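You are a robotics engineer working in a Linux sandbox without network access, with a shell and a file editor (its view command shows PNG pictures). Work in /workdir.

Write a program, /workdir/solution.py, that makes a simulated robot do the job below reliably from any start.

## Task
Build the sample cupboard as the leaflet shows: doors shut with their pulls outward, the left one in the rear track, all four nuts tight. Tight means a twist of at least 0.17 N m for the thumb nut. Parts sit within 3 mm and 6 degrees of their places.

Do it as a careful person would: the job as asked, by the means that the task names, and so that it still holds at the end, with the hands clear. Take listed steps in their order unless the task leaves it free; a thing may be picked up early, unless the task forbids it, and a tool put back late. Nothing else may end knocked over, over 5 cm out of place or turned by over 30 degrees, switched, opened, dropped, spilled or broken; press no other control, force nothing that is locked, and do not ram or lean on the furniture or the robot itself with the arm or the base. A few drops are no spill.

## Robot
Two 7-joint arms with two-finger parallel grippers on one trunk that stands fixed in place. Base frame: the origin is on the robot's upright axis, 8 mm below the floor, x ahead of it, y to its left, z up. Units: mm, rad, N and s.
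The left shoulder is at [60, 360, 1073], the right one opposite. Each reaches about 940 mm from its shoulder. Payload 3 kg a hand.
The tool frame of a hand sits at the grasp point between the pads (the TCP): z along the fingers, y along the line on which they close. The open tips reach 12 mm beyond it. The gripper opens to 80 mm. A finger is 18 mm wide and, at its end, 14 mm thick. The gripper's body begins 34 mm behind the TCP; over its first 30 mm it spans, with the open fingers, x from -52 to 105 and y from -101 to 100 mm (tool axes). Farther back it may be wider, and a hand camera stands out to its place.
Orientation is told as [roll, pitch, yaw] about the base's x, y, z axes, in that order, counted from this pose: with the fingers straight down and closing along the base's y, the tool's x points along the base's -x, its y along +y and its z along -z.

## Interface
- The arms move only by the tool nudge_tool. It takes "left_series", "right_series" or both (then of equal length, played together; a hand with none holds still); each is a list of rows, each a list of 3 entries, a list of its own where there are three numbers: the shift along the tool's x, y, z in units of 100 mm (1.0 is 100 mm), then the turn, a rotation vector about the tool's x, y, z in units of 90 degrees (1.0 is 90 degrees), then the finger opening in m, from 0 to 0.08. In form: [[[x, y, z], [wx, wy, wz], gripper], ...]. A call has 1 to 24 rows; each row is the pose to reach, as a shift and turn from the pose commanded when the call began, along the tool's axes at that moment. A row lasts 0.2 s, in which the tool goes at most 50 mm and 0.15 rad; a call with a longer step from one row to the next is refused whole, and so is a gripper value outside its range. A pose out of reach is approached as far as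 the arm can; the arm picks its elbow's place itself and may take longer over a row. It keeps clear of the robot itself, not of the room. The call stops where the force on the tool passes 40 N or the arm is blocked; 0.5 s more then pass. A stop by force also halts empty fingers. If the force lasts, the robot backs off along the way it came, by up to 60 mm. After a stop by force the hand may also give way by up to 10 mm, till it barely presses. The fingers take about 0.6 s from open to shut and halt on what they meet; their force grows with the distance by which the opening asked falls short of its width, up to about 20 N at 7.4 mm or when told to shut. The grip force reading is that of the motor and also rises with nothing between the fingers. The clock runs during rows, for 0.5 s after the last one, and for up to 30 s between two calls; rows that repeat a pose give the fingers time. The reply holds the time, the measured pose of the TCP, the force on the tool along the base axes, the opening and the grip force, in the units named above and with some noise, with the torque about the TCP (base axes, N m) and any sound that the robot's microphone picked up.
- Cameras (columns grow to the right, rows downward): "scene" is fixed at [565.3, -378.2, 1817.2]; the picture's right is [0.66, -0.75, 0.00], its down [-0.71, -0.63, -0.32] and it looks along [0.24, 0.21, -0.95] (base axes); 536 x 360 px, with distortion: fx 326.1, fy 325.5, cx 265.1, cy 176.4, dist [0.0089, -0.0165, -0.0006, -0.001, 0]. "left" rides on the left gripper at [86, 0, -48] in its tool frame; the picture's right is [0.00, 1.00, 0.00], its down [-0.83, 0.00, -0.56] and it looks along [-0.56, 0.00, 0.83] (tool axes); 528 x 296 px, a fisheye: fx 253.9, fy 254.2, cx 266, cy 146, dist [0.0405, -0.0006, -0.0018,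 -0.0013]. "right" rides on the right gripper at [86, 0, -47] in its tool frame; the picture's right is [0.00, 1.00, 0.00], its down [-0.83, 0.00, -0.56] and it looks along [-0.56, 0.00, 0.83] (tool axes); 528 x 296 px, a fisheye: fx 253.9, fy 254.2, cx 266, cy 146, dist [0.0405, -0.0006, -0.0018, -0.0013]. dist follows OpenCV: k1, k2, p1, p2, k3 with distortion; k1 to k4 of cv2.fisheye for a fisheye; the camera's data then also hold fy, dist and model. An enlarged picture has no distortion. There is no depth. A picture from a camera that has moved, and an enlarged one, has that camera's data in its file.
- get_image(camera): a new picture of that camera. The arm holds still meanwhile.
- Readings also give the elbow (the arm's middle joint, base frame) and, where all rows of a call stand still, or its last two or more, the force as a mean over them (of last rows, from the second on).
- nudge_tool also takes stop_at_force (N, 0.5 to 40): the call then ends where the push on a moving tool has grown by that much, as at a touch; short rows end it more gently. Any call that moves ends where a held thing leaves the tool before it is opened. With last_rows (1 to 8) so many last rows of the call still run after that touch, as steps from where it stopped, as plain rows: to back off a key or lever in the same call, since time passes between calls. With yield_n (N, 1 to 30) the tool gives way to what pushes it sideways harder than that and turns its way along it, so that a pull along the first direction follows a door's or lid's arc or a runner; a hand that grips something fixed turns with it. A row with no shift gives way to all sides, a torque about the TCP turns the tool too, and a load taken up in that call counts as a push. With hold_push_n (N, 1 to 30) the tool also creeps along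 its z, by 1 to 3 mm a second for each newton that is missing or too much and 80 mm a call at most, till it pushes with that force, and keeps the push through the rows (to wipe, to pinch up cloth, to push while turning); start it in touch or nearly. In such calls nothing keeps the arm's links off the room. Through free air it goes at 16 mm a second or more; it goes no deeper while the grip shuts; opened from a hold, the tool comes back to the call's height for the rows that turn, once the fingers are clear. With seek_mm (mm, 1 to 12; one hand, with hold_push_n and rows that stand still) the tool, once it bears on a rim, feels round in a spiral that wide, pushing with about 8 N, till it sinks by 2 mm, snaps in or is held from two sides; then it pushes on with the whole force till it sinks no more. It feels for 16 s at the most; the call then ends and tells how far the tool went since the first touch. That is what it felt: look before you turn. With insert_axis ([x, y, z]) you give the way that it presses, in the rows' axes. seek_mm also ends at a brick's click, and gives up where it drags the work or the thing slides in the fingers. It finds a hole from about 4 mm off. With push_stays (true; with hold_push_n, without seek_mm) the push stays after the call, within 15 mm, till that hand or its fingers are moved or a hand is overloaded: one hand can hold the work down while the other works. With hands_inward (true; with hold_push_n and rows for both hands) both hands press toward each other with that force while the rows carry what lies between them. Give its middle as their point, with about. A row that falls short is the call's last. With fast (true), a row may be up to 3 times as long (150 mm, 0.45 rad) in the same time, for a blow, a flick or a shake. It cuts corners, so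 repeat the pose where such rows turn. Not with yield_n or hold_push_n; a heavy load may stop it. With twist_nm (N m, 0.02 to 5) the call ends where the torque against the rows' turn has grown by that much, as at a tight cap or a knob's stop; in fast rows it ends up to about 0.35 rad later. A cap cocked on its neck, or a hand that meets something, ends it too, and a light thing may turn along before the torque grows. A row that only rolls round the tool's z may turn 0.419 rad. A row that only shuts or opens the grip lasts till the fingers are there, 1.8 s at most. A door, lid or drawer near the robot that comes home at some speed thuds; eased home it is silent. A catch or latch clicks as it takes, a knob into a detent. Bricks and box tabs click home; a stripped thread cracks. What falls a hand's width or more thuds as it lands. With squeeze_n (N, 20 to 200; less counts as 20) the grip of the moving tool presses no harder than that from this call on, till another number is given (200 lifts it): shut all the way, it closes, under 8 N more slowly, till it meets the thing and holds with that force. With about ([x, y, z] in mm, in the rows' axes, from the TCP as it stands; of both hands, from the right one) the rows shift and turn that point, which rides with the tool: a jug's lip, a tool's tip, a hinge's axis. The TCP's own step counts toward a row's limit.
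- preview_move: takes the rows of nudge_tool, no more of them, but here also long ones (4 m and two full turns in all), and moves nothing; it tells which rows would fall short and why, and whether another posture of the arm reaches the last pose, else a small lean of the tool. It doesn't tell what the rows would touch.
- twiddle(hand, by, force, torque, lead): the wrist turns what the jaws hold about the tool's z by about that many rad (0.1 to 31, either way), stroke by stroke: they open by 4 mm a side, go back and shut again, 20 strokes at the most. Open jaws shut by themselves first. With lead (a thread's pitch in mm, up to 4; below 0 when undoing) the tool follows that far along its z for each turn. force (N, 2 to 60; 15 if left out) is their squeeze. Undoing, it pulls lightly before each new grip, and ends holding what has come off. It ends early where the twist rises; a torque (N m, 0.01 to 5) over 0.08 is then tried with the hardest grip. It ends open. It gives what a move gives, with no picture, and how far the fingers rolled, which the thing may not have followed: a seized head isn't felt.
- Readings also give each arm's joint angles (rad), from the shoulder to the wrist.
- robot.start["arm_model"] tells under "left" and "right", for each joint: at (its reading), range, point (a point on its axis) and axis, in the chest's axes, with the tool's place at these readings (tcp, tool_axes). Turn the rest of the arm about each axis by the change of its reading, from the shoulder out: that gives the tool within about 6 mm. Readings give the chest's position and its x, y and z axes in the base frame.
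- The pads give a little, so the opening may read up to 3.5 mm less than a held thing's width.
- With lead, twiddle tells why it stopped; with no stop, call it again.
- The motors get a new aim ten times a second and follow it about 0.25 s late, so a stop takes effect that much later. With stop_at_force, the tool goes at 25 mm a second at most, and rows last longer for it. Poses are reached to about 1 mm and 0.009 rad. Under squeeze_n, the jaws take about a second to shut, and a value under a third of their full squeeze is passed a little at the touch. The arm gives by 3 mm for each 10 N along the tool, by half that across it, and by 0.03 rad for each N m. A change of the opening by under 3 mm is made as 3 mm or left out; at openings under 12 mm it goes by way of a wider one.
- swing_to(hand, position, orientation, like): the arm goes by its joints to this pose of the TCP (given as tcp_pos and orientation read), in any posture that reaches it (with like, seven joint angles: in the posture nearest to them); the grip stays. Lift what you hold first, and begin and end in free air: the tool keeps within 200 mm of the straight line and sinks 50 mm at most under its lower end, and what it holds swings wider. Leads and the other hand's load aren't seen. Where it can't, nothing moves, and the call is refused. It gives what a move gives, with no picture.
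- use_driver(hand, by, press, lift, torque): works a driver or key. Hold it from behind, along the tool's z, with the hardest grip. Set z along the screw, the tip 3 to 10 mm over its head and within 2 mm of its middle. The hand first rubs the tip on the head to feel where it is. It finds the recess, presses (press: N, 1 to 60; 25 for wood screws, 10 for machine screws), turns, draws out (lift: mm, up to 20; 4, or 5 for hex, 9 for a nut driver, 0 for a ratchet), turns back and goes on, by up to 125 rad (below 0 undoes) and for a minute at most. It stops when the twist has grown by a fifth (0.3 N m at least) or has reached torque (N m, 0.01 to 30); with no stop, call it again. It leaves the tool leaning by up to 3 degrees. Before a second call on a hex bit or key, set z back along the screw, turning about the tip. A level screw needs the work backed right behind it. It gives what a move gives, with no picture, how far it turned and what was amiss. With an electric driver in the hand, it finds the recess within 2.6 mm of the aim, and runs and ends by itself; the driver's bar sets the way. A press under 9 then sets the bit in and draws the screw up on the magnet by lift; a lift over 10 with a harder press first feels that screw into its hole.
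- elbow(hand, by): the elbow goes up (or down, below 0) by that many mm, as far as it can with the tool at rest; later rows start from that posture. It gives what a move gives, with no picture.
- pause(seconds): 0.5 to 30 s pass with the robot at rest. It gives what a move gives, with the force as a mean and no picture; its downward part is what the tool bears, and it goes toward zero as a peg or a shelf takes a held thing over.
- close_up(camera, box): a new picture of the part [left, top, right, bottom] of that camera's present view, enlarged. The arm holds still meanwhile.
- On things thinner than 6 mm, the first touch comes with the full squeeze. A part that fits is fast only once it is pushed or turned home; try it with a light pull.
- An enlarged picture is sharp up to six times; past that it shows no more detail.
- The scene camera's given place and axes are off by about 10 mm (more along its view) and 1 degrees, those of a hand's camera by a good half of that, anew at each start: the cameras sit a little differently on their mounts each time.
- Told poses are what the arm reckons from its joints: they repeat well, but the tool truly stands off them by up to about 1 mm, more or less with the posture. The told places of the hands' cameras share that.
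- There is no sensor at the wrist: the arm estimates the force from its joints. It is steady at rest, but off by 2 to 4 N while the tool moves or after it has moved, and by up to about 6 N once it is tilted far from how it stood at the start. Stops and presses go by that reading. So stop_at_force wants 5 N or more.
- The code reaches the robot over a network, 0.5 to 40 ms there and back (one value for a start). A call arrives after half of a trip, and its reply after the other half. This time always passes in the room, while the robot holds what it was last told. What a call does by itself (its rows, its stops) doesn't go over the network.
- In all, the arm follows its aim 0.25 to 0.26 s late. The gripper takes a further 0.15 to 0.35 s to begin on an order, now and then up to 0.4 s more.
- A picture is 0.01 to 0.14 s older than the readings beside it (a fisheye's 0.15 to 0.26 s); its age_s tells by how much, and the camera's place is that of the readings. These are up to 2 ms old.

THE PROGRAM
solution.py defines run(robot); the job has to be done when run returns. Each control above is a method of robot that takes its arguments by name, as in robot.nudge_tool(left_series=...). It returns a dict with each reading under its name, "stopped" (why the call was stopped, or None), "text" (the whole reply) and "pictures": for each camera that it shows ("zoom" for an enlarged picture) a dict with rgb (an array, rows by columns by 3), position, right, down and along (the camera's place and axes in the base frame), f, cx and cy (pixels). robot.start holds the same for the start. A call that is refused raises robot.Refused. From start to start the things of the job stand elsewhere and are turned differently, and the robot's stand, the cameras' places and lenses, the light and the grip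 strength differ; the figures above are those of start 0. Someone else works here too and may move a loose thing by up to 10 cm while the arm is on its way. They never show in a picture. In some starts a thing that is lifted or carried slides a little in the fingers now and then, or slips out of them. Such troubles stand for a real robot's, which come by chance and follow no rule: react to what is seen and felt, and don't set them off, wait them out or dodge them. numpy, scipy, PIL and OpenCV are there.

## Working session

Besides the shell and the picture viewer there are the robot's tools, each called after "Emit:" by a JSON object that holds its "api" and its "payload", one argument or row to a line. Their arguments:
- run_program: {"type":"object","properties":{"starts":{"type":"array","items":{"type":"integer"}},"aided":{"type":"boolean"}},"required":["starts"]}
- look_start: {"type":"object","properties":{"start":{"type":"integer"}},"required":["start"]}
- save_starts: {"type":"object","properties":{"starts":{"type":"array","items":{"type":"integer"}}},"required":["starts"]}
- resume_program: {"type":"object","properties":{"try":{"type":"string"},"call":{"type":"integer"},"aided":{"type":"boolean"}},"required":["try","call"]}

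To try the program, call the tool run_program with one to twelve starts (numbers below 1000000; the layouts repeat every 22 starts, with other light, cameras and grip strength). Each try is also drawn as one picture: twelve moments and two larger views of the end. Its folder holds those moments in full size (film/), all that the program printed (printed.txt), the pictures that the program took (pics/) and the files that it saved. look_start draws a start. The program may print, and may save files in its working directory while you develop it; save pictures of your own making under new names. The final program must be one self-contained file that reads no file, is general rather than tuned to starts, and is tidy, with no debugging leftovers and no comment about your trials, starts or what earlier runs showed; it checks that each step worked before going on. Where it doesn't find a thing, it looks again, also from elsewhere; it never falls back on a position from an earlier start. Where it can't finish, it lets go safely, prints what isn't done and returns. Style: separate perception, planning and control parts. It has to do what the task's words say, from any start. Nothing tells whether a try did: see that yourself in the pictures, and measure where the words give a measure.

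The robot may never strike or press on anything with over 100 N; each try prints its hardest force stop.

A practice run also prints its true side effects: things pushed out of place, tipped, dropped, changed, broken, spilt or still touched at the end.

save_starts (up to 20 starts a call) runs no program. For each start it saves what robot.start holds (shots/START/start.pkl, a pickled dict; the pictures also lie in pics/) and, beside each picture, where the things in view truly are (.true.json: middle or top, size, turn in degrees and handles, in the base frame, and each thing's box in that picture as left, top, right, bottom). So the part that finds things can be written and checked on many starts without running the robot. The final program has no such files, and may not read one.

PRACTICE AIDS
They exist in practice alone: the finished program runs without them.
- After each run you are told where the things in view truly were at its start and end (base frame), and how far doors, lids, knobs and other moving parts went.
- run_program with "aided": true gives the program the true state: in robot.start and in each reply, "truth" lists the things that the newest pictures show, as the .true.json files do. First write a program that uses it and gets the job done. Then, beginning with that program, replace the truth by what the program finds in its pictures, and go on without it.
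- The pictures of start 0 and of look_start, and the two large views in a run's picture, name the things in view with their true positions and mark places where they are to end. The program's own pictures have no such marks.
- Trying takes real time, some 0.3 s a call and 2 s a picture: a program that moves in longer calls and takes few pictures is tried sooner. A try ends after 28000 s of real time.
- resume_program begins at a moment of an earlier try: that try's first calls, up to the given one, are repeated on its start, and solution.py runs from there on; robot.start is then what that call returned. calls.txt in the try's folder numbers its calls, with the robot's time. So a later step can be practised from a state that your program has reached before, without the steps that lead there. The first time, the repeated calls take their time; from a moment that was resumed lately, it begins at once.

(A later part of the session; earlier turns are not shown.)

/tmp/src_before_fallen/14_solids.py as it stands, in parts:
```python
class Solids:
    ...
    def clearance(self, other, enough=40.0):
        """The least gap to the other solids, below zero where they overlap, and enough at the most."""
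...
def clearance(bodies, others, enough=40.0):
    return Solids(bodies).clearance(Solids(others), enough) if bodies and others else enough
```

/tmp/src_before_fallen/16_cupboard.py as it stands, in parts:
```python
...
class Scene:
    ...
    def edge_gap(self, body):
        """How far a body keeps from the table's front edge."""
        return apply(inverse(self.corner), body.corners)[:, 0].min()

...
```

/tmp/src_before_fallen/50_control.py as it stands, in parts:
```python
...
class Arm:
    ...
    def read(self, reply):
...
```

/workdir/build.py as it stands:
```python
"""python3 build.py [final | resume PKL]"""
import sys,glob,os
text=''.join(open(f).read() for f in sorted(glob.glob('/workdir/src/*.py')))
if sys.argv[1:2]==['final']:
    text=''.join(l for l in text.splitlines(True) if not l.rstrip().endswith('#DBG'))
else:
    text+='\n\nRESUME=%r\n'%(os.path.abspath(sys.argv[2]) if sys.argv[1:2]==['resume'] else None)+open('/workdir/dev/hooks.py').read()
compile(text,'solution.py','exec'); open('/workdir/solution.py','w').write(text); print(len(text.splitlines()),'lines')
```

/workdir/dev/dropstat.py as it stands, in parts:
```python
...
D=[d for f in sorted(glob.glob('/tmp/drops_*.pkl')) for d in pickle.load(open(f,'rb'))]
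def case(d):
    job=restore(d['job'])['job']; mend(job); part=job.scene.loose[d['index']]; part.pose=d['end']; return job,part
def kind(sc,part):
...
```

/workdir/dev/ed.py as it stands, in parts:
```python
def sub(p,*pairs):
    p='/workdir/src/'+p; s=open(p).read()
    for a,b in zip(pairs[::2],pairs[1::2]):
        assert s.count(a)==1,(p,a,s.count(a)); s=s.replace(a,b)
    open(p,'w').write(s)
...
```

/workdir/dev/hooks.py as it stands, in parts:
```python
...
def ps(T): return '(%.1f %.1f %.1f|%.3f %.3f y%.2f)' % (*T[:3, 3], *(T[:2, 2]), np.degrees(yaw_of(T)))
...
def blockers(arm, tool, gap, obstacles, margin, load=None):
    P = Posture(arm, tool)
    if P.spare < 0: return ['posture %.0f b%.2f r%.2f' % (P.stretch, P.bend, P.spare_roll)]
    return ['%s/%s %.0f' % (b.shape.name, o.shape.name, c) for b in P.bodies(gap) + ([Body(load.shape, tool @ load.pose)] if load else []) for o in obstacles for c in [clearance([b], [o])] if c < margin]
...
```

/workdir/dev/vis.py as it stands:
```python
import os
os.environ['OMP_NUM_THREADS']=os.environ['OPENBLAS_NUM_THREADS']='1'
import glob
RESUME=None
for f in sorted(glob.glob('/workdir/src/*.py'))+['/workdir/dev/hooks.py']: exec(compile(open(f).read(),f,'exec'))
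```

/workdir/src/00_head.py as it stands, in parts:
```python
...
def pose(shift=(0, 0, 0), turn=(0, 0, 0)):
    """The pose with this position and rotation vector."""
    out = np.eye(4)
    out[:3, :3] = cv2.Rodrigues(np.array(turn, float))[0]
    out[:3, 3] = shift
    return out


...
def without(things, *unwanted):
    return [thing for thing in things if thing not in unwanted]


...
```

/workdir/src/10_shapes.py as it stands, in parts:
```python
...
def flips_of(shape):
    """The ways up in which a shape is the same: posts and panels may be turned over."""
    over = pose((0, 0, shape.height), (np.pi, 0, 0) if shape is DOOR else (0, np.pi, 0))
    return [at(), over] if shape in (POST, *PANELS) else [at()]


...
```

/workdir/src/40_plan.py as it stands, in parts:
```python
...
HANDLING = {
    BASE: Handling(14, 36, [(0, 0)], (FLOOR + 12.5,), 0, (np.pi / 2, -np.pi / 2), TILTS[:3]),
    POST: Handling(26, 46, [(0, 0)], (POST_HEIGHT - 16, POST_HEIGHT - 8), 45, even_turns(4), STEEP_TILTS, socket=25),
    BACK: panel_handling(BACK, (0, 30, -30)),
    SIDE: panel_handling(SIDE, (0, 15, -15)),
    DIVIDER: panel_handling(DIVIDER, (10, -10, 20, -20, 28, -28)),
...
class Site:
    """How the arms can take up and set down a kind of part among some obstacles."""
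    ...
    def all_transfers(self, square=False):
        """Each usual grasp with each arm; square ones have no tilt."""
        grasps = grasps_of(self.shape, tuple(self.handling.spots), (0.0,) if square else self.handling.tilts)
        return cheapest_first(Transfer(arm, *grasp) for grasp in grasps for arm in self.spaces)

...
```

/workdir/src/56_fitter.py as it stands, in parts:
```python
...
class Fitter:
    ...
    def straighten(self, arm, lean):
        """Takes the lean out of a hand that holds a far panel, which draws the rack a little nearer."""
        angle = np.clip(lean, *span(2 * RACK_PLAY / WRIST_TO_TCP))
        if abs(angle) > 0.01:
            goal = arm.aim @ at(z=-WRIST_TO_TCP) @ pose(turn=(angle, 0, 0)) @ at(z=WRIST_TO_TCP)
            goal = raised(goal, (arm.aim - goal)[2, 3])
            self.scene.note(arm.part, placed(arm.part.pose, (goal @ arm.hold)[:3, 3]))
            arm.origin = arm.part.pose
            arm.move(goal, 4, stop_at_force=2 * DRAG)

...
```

```bash
cd /workdir && diff /tmp/src_before_fallen/40_plan.py src/40_plan.py | head -190; diff /tmp/src_before_fallen/56_fitter.py src/56_fitter.py
```

```text
14,20d13
< def along(point, z, y):
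<     """A pose at a point, with these axes."""
<     frame = pose(point)
<     frame[:3, :3] = np.array([np.cross(y, z), y, z]).T
<     return frame
< 
< 
199a193
> STEEP_TILTS = (*TILTS, 0.8, -0.8, 1.0, -1.0, 1.2, -1.2)
208,211c202,206
<     spots are where the pads' middle may go and levels how high, best first, and yaws how
<     the hand may be turned there. tilts are about the line on which the fingers close and stay in the
<     grasp. leans are across it: they only add reach, and the part takes them on as it
<     comes free after lift mm. socket is how deep it comes set in a slot or on a peg.
---
>     spots are where the pads' middle may go and levels how high, best first; at a pinch
>     the pads go anywhere within leeway of the middle. yaws tell how the hand may be turned there.
>     tilts are about the line on which the fingers close and stay in the grasp. leans are across
>     it: they only add reach, and the part takes them on as it comes free after lift mm.
>     socket is how deep it comes set in a slot or on a peg.
221a217
>     leeway: float = 0.0
225c221,222
<     return Handling(8, 34, [(x, 0) for x in offsets], shape.height - np.array([26, 18, 8]), 34, leans=LEANS, socket=21)
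---
>     return Handling(8, 34, [(x, 0) for x in offsets], shape.height - np.array([26, 18, 8]), 34,
>                     leans=LEANS, socket=21, leeway=shape.high[0] - 12)
230c227
<     POST: Handling(26, 46, [(0, 0)], (POST_HEIGHT - 16, POST_HEIGHT - 8), 45, even_turns(4), socket=25),
---
>     POST: Handling(26, 46, [(0, 0)], (POST_HEIGHT - 16, POST_HEIGHT - 8), 45, even_turns(4), STEEP_TILTS, socket=25),
236,237c233,234
<                     tilts=TILTS[:3], leans=LEANS),
<     TOP: Handling(14, 44, [(0, 0)], (35, 39), 30),
---
>                     tilts=TILTS[:3], leans=LEANS, leeway=90),
>     TOP: Handling(14, 44, [(0, 0)], (35, 39), 30, leeway=24),
248,249c245,246
<     grasp and pick are the tool's poses on the part, as held and as taken. A part
<     that isn't set down level is left at the pose poise over its place.
---
>     grasp and pick are the tool's poses on the part, as held and as taken with a lean.
>     A part that isn't set down level is left at the pose poise over its place.
256a254
>     lean: float = 0.0
258a257,262
>     def approach(self, length):
>         """The tool's pose so far short of the pick, on the steepest way on which the fingers straddle the part."""
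>         pick = self.part.pose @ self.pick
>         closing = (pick @ pose(turn=(-self.lean, 0, 0)))[:3, 1]
>         return at(*length * unit(UP - closing[2] * closing)) @ pick
> 
271,272c275,276
< def grasps_of(shape, square):
<     """(grasp, cost) for each way to hold a shape with the palm clear of it; square ones have no tilt."""
---
> def grasps_of(shape, spots, tilts):
>     """(grasp, cost) for each way to hold a shape with the palm clear of it."""
274,275c278
<     for (rank, spot), level, yaw, tilt in itertools.product(enumerate(handling.spots), handling.levels,
<                                                             handling.yaws, handling.tilts):
---
>     for (rank, spot), level, yaw, tilt in itertools.product(enumerate(spots), handling.levels, handling.yaws, tilts):
277c280
<         if not (square and tilt) and clearance(hand_bodies(grasp, 0)[1:], [Body(shape, at())]) > 4:
---
>         if clearance(hand_bodies(grasp, 0)[1:], [Body(shape, at())]) > 4:
295,298c298,310
< def extractions(arms, nut):
<     """The ways to get a nut out of a tight corner as it is, with the pads' edge if need be."""
<     for arm, foot, offset, yaw, tilt in itertools.product(arms, footings_of(nut), (0, 6, -6), (0, np.pi), (0, 0.2, -0.2, 0.4, -0.4)):
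<         yield Transfer(arm, foot @ tool_on((offset, 0), 14, yaw, tilt), 0.1 * abs(offset) + abs(tilt), poise=rest_of(nut.pose))
---
> def extractions(arms, part):
>     """The unusual ways to get a part out of a tight corner as it is, with the pads' edge if need be."""
>     handling = HANDLING[part.shape]
>     if part.shape is NUT:
>         for arm, foot, offset, yaw, tilt in itertools.product(arms, footings_of(part), (0, 6, -6), (0, np.pi),
>                                                               (0, 0.2, -0.2, 0.4, -0.4)):
>             yield Transfer(arm, foot @ tool_on((offset, 0), 14, yaw, tilt), 0.1 * abs(offset) + abs(tilt),
>                            poise=rest_of(part.pose))
>     elif handling.leeway:
>         spots = tuple(itertools.product(handling.leeway / 3 * np.array([0, 1, -1, 2, -2, 3, -3]), {y for _, y in handling.spots}))
>         for arm, grasp, lean in itertools.product(arms, grasps_of(part.shape, spots, STEEP_TILTS),
>                                                   TILTS[:7] if part.shape is SHELF else (0.0,)):
>             yield Transfer(arm, *grasp, lean=lean)
314,317c326,332
<         return cheapest_first(Transfer(arm, *grasp) for grasp in grasps_of(self.shape, square) for arm in self.spaces)
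< 
<     def effort(self, arm, tool, height, margin):
<         """What it takes to come down on a pose from that height; infinite where it can't be done."""
---
>         """Each usual grasp with each arm; square ones have no tilt."""
>         grasps = grasps_of(self.shape, tuple(self.handling.spots), (0.0,) if square else self.handling.tilts)
>         return cheapest_first(Transfer(arm, *grasp) for grasp in grasps for arm in self.spaces)
> 
>     def effort(self, arm, way, height, margin):
>         """What it takes to come from that height down a way, which gives the pose at each; infinite if it can't be done."""
>         space, tool = self.spaces[arm], way(0)
322,323c337,338
<                 strain = strain if strain == np.inf else max(strain, self.spaces[arm].strain(raised(tool, level), margin))
<             if strain < np.inf and self.spaces[arm].clear_above(tool, height) is None:
---
>                 strain = strain if strain == np.inf else max(strain, space.strain(way(level), margin))
>             if strain < np.inf and space.clear_above(way(height)) is None:
327c342
<                 room = Solids(posture.bodies(0)[1:5]).clearance(self.spaces[arm].obstacles, TRAVEL_GAP)
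---
>                 room = Solids(posture.bodies(0)[1:5]).clearance(space.obstacles, TRAVEL_GAP)
333,343c348,358
<         """Those of the transfers that can begin at this part, each with the least lean that reaches it."""
<         for transfer in transfers:
<             pads = transfer.grasp @ at(z=PAD_MIDDLE)
<             picks = (pads @ pose(turn=(lean, 0, 0)) @ at(z=-PAD_MIDDLE) for lean in self.handling.leans)
<             pick = next((pick for pick in picks if Posture(transfer.arm, part.pose @ pick).spare > 0.1), None)
<             if pick is None or clearance(hand_bodies(pick, self.handling.opening), [Body(self.shape, at())], 1) < 1:
<                 continue
<             effort = self.effort(transfer.arm, part.pose @ pick, LOOKOUT, 2.0)
<             if effort < np.inf:
<                 yield replace(transfer, part=part, pick=pick,
<                               cost=transfer.cost + effort + 5 * distance(pick, transfer.grasp)[1])
---
>         """Those of the transfers that can begin at this part, each with its own lean or the least that reaches."""
>         flips = [flip for flip in flips_of(self.shape) if self.shape is NUT or tilt_of(part.pose @ flip) < 2.3]
>         for transfer, flip in itertools.product(transfers, flips):
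>             pads = flip @ transfer.grasp @ at(z=PAD_MIDDLE)
>             starts = (replace(transfer, part=part, lean=lean, pick=pads @ pose(turn=(lean, 0, 0)) @ at(z=-PAD_MIDDLE))
>                       for lean in ([transfer.lean] if transfer.lean else self.handling.leans))
>             start = next((start for start in starts if Posture(start.arm, part.pose @ start.pick).spare > 0.1), None)
>             if start and clearance(hand_bodies(start.pick, self.handling.opening), [Body(self.shape, at())], 1) >= 1:
>                 start.cost += self.effort(start.arm, start.approach, LOOKOUT, 2.0) + 5 * abs(start.lean)
>                 if start.cost < np.inf:
>                     yield start
350c365
<                 effort = self.effort(transfer.arm, put, hover, 1.0)
---
>                 effort = self.effort(transfer.arm, partial(raised, put), hover, 1.0)
359c374
<             ends = [laden.clear_above(transfer.part.pose @ transfer.pick, self.handling.lift),
---
>             ends = [laden.clear_above(transfer.approach(0), self.handling.lift),
499a515,524
> def free_sockets(scene, part):
>     """Where a panel may be left in the rack, or the top on its bearer: (pose, crampedness)."""
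>     carrier, = (body for body in scene.fixtures if body.shape is (BEARER if part.shape is TOP else RACK))
>     slots = [at(x, y, RACK_FLOOR) for y in RACK_SLOTS for x in np.linspace(*span(2 * RACK.high[0] - part.shape.high[0]), 7)]
>     for socket in [at(z=BEARER.height)] if part.shape is TOP else slots:
>         gap = clearance([Body(part.shape, carrier.pose @ socket)], without(scene.things, part, carrier))
>         if gap > 4:
>             yield carrier.pose @ socket, 4 / gap
> 
> 
530c555
<     if not starts and part.shape is NUT:
---
>     if not starts or part.shape in PANELS:
534c559,560
<     for spot, cramped in free_spots(scene, part, workplace) if starts and ends else ():
---
>     choice = free_sockets(scene, part) if part.shape in (TOP, *PANELS) else free_spots(scene, part, workplace)
>     for spot, cramped in choice if starts and ends else ():
24c24
<         self.mover.go_over(arm, part.pose @ transfer.pick, LOOKOUT, [raised(transfer.goal @ transfer.grasp, 150)])
---
>         self.mover.go_over(arm, transfer.approach(LOOKOUT), 0, [transfer.approach(0), raised(transfer.goal @ transfer.grasp, 150)])
26,27c26
<         pick = part.pose @ transfer.pick
<         if not (arm.move(raised(pick, 45), 15) and arm.move(pick, 5, stop_at_force=DRAG)):
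---
>         if not (arm.move(transfer.approach(45), 15) and arm.move(transfer.approach(0), 5, stop_at_force=DRAG)):
33c32,33
<         arm.part, arm.hold, arm.origin = part, inverse(transfer.grasp), part.pose
---
>         arm.part, arm.hold = part, inverse(transfer.grasp)
>         arm.origin = min((part.pose @ flip for flip in flips_of(part.shape)), key=lambda frame: distance(frame, arm.aim @ arm.hold)[1])
49c49
<             self.straighten(arm, step_between(transfer.pick, transfer.grasp)[3])
---
>             self.straighten(arm, transfer.lean)
```

```bash
cd /workdir && python3 - <<'E'
exec(open('/workdir/dev/ed.py').read())
sub('56_fitter.py','angle = np.clip(lean, *span','angle = -np.clip(lean, *span')
E
cat dev/ed.py; grep -n "np.clip(lean" src/56_fitter.py; python3 build.py; (timeout 560 python3 dev/rehearse.py 110 112 > /tmp/r1 2>&1 & timeout 560 python3 dev/rehearse.py 119 126 > /tmp/r2 2>&1; wait); cat /tmp/r1 /tmp/r2 | sed -E 's/[a-z]+:[lr]0\.[0-7] //g; s/thum:/n/g; s/corn:/p/g' | cut -c1-300
```

```text
def sub(p,*pairs):
    p='/workdir/src/'+p; s=open(p).read()
    for a,b in zip(pairs[::2],pairs[1::2]):
        assert s.count(a)==1,(p,a,s.count(a)); s=s.replace(a,b)
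    open(p,'w').write(s)
def cut(p,start,new,end=None):
    p='/workdir/src/'+p; s=open(p).read(); i=s.index(start); j=s.index(end,i+1) if end else len(s)
    open(p,'w').write(s[:i]+new+s[j:])
37:        angle = -np.clip(lean, *span(2 * RACK_PLAY / WRIST_TO_TCP))
2965 lines
110 shel:r3.1 [69s] back:l2.5 side:l1.5 shel:r2.0 door:l1.2 door:l0.9 [198,366,251] shallow sh4 ba8 sh4 do8 | 115 s cpu, 952 s robot sw 40 wall 130 stray 108
112 [53s] pr0.8 back:l1.6 side:l1.0 divi:l1.3 shel:l2.8 door:l0.8 [124,397,252] nl0.8 shallow th2 th2 si8 sh4 do8 th2 th4 | 97 s cpu, 896 s robot sw 51 wall 139 stray 114
119 nr1.0 shel:r4.0 [69s] back:l3.2 side:l1.3 divi:l0.9 shel:r1.3 door:l0.8 [,97,315,238] shallow sh4 ba8 do8 th4 | 113 s cpu, 941 s robot sw 51 wall 140 stray 98
126 nr0.8 [48s] back:l4.8 side:r1.6 side:l1.0 door:l0.9 door:l1.1 [141,383,258] top:r1.1 shallow th2 th2 ba18 si8 do8 | 94 s cpu, 930 s robot sw 39 wall 133 stray 121
```

```bash
cd /workdir && cat dev/rescue.py dev/rescuestat.py dev/dropstat.py; for r in runs/0{16,18,24,25,30}*; do [ -f $r/dbg.txt ] && grep -H "slipped\|SLIP" $r/dbg.txt | cut -c1-150; done | head -40
```

```text
import sys; A=sys.argv[1:]; __name__='x'
exec(open('/workdir/dev/dropstat.py').read())
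np.seterr(all='ignore')
out=[]
for k,d in enumerate(D):
    if k%int(A[1])!=int(A[0]) or (A[2:] and not any(a in d['name'] for a in A[2:])): continue
    job,part=case(d); sc=job.scene; K=kind(sc,part)
    if K=='floor' or K.startswith('flat'): out.append((k,d['name'],K,'lost',0)); continue
    part.pose=min((part.pose@f for f in flips_of(part.shape)),key=tilt_of); t=time.time()
    seats=next(without(st,*job.done) for st in STEPS if without(st,*job.done))
    if any(plan_fittings(job.arms,seats,[part],sc.base.pose,sc.obstacles).values()): r='direct'
    elif plan_parking(job.arms,part,seats,sc.base.pose,sc): r='aside'
    else:
        now=Site(job.arms,part.shape,without(sc.obstacles,part)); r='noput' if any(now.taking([*now.all_transfers(),*extractions(job.arms,part)],part)) else 'nograsp'
    out.append((k,d['name'],K,r,time.time()-t)); pickle.dump(out,open('/tmp/rescue%s.pkl'%A[0],'wb'))
import pickle,glob,collections
R=[r for f in glob.glob('/tmp/rescue*.pkl') for r in pickle.load(open(f,'rb'))]
for n in sorted({r[1] for r in R}):
    Q=[r for r in R if r[1]==n]; print(n,dict(collections.Counter(r[3] for r in Q)),'max %.0fs'%max(r[4] for r in Q),' '.join('%d:%s:%s'%(r[0],r[2],r[3][2:]) for r in Q if r[3].startswith('no')))
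exec(open('/workdir/dev/vis.py').read())
import collections
D=[d for f in sorted(glob.glob('/tmp/drops_*.pkl')) for d in pickle.load(open(f,'rb'))]
def case(d):
    job=restore(d['job'])['job']; mend(job); part=job.scene.loose[d['index']]; part.pose=d['end']; return job,part
def kind(sc,part):
    T=part.pose; low=part.corners[:,2].min()-sc.table
    if low<-50: return 'floor'
    where='base' if sc.base.spans(part.middle) else 'rack' if any(b.shape is RACK and b.spans(part.middle) for b in sc.fixtures) else 'stand' if any(b.shape is STAND and b.spans(part.middle) for b in sc.fixtures) else 'table'
    if part.shape in PANELS:
        lean=np.arcsin(abs(T[2,1])); spin=abs(wrap(np.arctan2(T[2,0],T[2,2]),np.pi))
        k='flat' if lean>1.25 else ('lean1.0' if lean>0.8 else 'lean.5' if lean>0.2 else 'up')+('-spun' if spin>0.6 else '')
        if k=='flat': k+='-high' if low>60 else ''
    else:
        t=tilt_of(T); t=min(t,np.pi-t) if part.shape is POST else t; k='tilt%.1f'%(round(t/0.4)*0.4)+('-high' if low>60 else '')
    return k+'@'+where
if __name__=='__main__':
    C=collections.defaultdict(collections.Counter)
    for d in D: job,part=case(d); C[d['name']][kind(job.scene,part)]+=1
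    for n,c in C.items(): print(n,sum(c.values()),' '.join('%s:%d'%(k,round(100*v/sum(c.values()))) for k,v in c.most_common(10)))
runs/016_start141/dbg.txt:[419 585s c43] SLIP (813.3 204.3 773.3|0.078 0.010 y-86.12) (812.7 207.7 739.2|0.081 0.007 y-85.56) stopped in row 7 (left h
runs/016_start141/dbg.txt:[419 585s c43] TROUBLE the side panel slipped out of the fingers fit_one>insert>take>move>follow
runs/016_start141/dbg.txt:[473 663s c47] SLIP (685.2 247.2 772.6|-0.005 -0.004 y-85.36) (685.5 248.3 739.3|-0.001 -0.001 y-85.53) stopped in row 7 (le
runs/016_start141/dbg.txt:[473 663s c47] TROUBLE the divider slipped out of the fingers fit_one>insert>take>move>follow
runs/018_start144/dbg.txt:[568 721s c65] SLIP (789.1 -69.3 938.7|-0.119 0.025 y-102.65) (864.5 -70.7 730.3|-0.011 0.001 y-101.76) stopped in row 7 (ri
runs/018_start144/dbg.txt:[568 721s c65] TROUBLE the shelf slipped out of the fingers advance>fill>insert>present>go><genexpr>>try_to_go>travel>follow
runs/018_start144/dbg.txt:[584 739s c66] SLIP (856.0 -74.6 926.4|-0.160 0.033 y-103.40) (861.4 -74.6 730.2|-0.012 -0.002 y-103.53) stopped in row 5 (r
runs/018_start144/dbg.txt:[584 739s c66] TROUBLE the shelf slipped out of the fingers advance>fill>insert>present>go><genexpr>>try_to_go>travel>follow
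runs/018_start144/dbg.txt:[651 818s c71] SLIP (626.8 96.0 928.2|-0.001 -0.002 y-104.62) (742.0 307.2 739.2|-0.007 0.002 y-106.39) stopped in row 10 (l
runs/018_start144/dbg.txt:[651 818s c71] TROUBLE the door slipped out of the fingers advance>fill>insert>present>go><genexpr>>try_to_go>travel>follow>
runs/018_start152/dbg.txt:[127 152s c26] SLIP (552.5 138.0 857.9|0.001 -0.002 y0.21) (570.8 185.0 738.4|-0.002 -0.001 y-0.00) stopped in row 4 (right 
runs/018_start152/dbg.txt:[127 152s c26] TROUBLE the thumb nut slipped out of the fingers advance>make_room>put_aside>set_down>go_over>go><genexpr>>tr
runs/024_start141/dbg.txt:[577 754s c80] SLIP (723.6 -71.1 942.7|-0.002 -0.002 y-95.49) (848.9 -110.6 729.4|0.003 -0.002 y-95.26) stopped in row 8 (ri
runs/024_start141/dbg.txt:[577 754s c80] TROUBLE the shelf slipped out of the fingers advance>fill>insert>present>go><genexpr>>try_to_go>travel>follow
runs/024_start152/dbg.txt:[90 92s c17] SLIP (571.8 185.5 830.5|-0.001 -0.003 y0.13) (571.6 185.3 738.4|-0.000 -0.000 y0.00) stopped in row 5 (right ha
runs/024_start152/dbg.txt:[90 92s c17] TROUBLE the thumb nut slipped out of the fingers advance>make_room>put_aside>take>rise>move>follow><genexpr>>_d
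runs/030_start155/dbg.txt:[130 190s c47] SLIP (811.4 -313.0 926.9|-0.002 0.000 y81.93) (566.6 111.8 738.8|-0.000 -0.000 y0.00)
runs/030_start155/dbg.txt:[130 190s c47] TROUBLE the thumb nut slipped out of the fingers advance>make_room>put_aside>shift>set_down>go_over>go><genex
runs/030_start155/dbg.txt:[533 750s c149] SLIP (589.5 -44.4 918.9|-0.001 -0.001 y174.61) (626.8 237.5 746.9|0.006 0.000 y-94.43)
runs/030_start163/dbg.txt:[483 694s c136] SLIP (811.9 208.1 773.6|-0.004 -0.002 y-85.60) (812.5 207.6 739.6|-0.004 0.000 y-85.73)
runs/030_start163/dbg.txt:[483 694s c136] TROUBLE the side panel slipped out of the fingers advance>fill>insert>take>move>follow><genexpr>>_drive>chec
runs/030_start164/dbg.txt:[176 282s c98] SLIP (802.0 152.3 788.0|0.004 0.005 y-76.28) (802.0 152.7 747.9|0.004 0.000 y-76.23)
runs/030_start164/dbg.txt:[176 282s c98] TROUBLE the shelf slipped out of the fingers advance>make_room>put_aside>shift>take>move>follow><genexpr>>_dr
```

```bash
cd /workdir && cat > dev/t6.py <<'E'
import sys; A=sys.argv[1:]; __name__='x'
exec(open('/workdir/dev/dropstat.py').read())
np.seterr(all='ignore')
for k in map(int,A):
    job,part=case(D[k]); sc=job.scene
    part.pose=min((part.pose@f for f in flips_of(part.shape)),key=tilt_of)
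    others=without(sc.obstacles,part)
    print(k,kind(sc,part),ps(part.pose),'edge %.0f'%sc.edge_gap(part),[(o.shape.name,int(clearance([part],[o]))) for o in others if clearance([part],[o])<30])
    out=[]
    for T in Site(job.arms,part.shape,others).all_transfers():
        for f in flips_of(part.shape):
            b=blockers(T.arm,part.pose@f@T.grasp,HANDLING[part.shape].opening,others,2)
            out.append((-min([9]+[-50 if x.startswith('posture') else float(x.split()[-1]) for x in b]),T.arm.side,round(T.cost,1),b[:3]))
    for o in sorted(out)[:2]: print('    ',o)
E
python3 dev/rescuestat.py | cut -c1-900; python3 dev/t6.py 80 140 205 215 330 470; grep -n "^POST\b\|^POST =" -A8 src/10_shapes.py; grep -n "def flips_of" -A10 src/*.py
```

```text
back panel {'lost': 4, 'nograsp': 6, 'aside': 2, 'direct': 10} max 10s 85:lean1.0@table:grasp 150:lean1.0@table:grasp 155:lean1.0-spun@table:grasp 550:lean.5@rack:grasp 416:up@rack:grasp 546:lean.5@rack:grasp
corner post {'direct': 39, 'nograsp': 21, 'lost': 3, 'aside': 1} max 19s 80:tilt1.6@table:grasp 140:tilt1.6@table:grasp 205:tilt1.6@table:grasp 210:tilt1.6@base:grasp 215:tilt1.6@table:grasp 275:tilt1.6@base:grasp 280:tilt1.6@base:grasp 330:tilt1.6@table:grasp 405:tilt1.6@base:grasp 470:tilt1.6@table:grasp 475:tilt1.6@table:grasp 535:tilt1.6@table:grasp 540:tilt1.6@table:grasp 16:tilt1.6@base:grasp 66:tilt1.6@table:grasp 201:tilt1.6@table:grasp 281:tilt0.0@table:grasp 336:tilt1.6@stand:grasp 346:tilt1.6@table:grasp 466:tilt1.6@table:grasp 471:tilt1.6@stand:grasp
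divider {'nograsp': 7, 'direct': 8, 'lost': 5, 'aside': 1} max 20s 40:lean1.0@table:grasp 170:up@base:grasp 305:lean1.0@base:grasp 500:up@base:grasp 236:up@base:grasp 301:lean1.0@table:grasp 371:lean1.0@base:grasp
door {'lost': 11, 'direct': 22, 'nograsp': 8, 'aside': 3} max 12s 315:lean.5@rack:grasp 445:lean.5@rack:grasp 580:lean.5@rack:grasp 585:lean1.0@base:grasp 56:up@table:grasp 186:lean.5-spun@table:grasp 316:lean1.0@table:grasp 386:lean1.0@table:grasp
shelf {'direct': 9, 'noput': 4, 'aside': 8} max 38s 175:tilt0.0@table:put 245:tilt0.0-high@base:put 575:tilt0.0-high@base:put 311:tilt0.0-high@base:put
side panel {'nograsp': 8, 'lost': 17, 'direct': 16, 'aside': 3} max 15s 25:up-spun@base:grasp 290:lean.5-spun@table:grasp 360:lean1.0-spun@table:grasp 31:lean1.0-spun@table:grasp 101:lean1.0-spun@table:grasp 161:lean1.0@rack:grasp 296:lean.5@table:grasp 431:lean1.0-spun@table:grasp
top {'direct': 17, 'aside': 5} max 0s 
80 tilt1.6@table (580.3 -128.9 759.4|-0.420 -0.908 y-24.81) edge 131 [('base', 3), ('stand', 0), ('table', 0)]
     (7.0, 'right', 3.5, ['fingers/stand -2', 'palm/stand -7', 'camera/base 1'])
     (8.0, 'right', 2.8, ['fingers/stand -8', 'palm/top -1', 'palm/stand -5'])
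140 tilt1.6@table (463.5 -142.0 745.0|-0.191 -0.982 y168.97) edge 49 [('table', 0)]
     (3.0, 'left', 4.9, ['fingers/base -3'])
     (3.0, 'left', 4.9, ['fingers/base -3'])
205 tilt1.6@table (601.3 -6.7 762.4|-0.108 0.994 y-11.59) edge 163 [('base', 10), ('table', 0)]
     (9.0, 'left', 2.3, ['fingers/base -9', 'palm/base -6', 'palm/corner post -6'])
     (9.0, 'left', 3.5, ['fingers/base -9', 'palm/base 2'])
215 tilt1.6@table (695.2 -53.9 763.3|0.702 0.710 y135.61) edge 254 [('shelf', 0), ('stand', 6), ('table', 0)]
     (6.0, 'left', 3.5, ['fingers/stand -6', 'fingers/table 2', 'palm/stand -4'])
     (6.0, 'left', 4.9, ['fingers/stand -6'])
330 tilt1.6@table (663.6 266.1 748.5|-0.847 -0.514 y94.41) edge 33 [('base', 0), ('corner post', 9), ('table', 0)]
     (14.0, 'left', 1.3, ['palm/base -14', 'camera/base -8', 'camera/table -5'])
     (15.0, 'left', 0.9, ['palm/base -7', 'camera/base -13', 'camera/table -15'])
470 tilt1.6@table (637.4 101.6 761.6|0.804 -0.595 y22.83) edge 160 [('base', 3), ('table', 0)]
     (12.0, 'right', 3.5, ['fingers/base -12', 'palm/base -8'])
     (12.0, 'right', 4.9, ['fingers/base -12'])
182:POST = Shape(
183-    "corner post",
184-    [block((4.7 * a, 12.8 * a), (4.7 * b, 12.8 * b), (0, POST_HEIGHT)) for a in SIGNS for b in SIGNS]
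185-    + [block((5.5 * s, 8 * s), 16, (0, POST_HEIGHT)) for s in SIGNS]
186-    + [block(16, (5.5 * s, 8 * s), (0, POST_HEIGHT)) for s in SIGNS], symmetry=4)
187-BACK = fluted_panel("back panel", 252.4, 129.4, 15)
188-SIDE = fluted_panel("side panel", 92.4, 129.4, 5, [block(59.8, (-16, -4), (61.3, 68.3))], symmetry=1)
189-DIVIDER = fluted_panel("divider", 78, 68, 5)
190-DOOR = fluted_panel("door", 128, 126, 8, symmetry=1,
src/10_shapes.py:221:def flips_of(shape):
src/10_shapes.py-222-    """The ways up in which a shape is the same: posts and panels may be turned over."""
src/10_shapes.py-223-    over = pose((0, 0, shape.height), (np.pi, 0, 0) if shape is DOOR else (0, np.pi, 0))
src/10_shapes.py-224-    return [at(), over] if shape in (POST, *PANELS) else [at()]
src/10_shapes.py-225-
src/10_shapes.py-226-
src/10_shapes.py-227-# A nut rests upright, on its side or upside down; its footing is the point under the knob's middle.
src/10_shapes.py-228-NUT_RESTS = [at(z=level) @ pose(turn=(0, k * np.pi / 2, 0)) @ at(z=-10) for k, level in enumerate((10, 11.75, 6))]
src/10_shapes.py-229-
src/10_shapes.py-230-
src/10_shapes.py-231-def rest_of(frame):
```

```bash
cd /workdir && cp -r src /tmp/src_032 && python3 build.py
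```

```text
2965 lines
```

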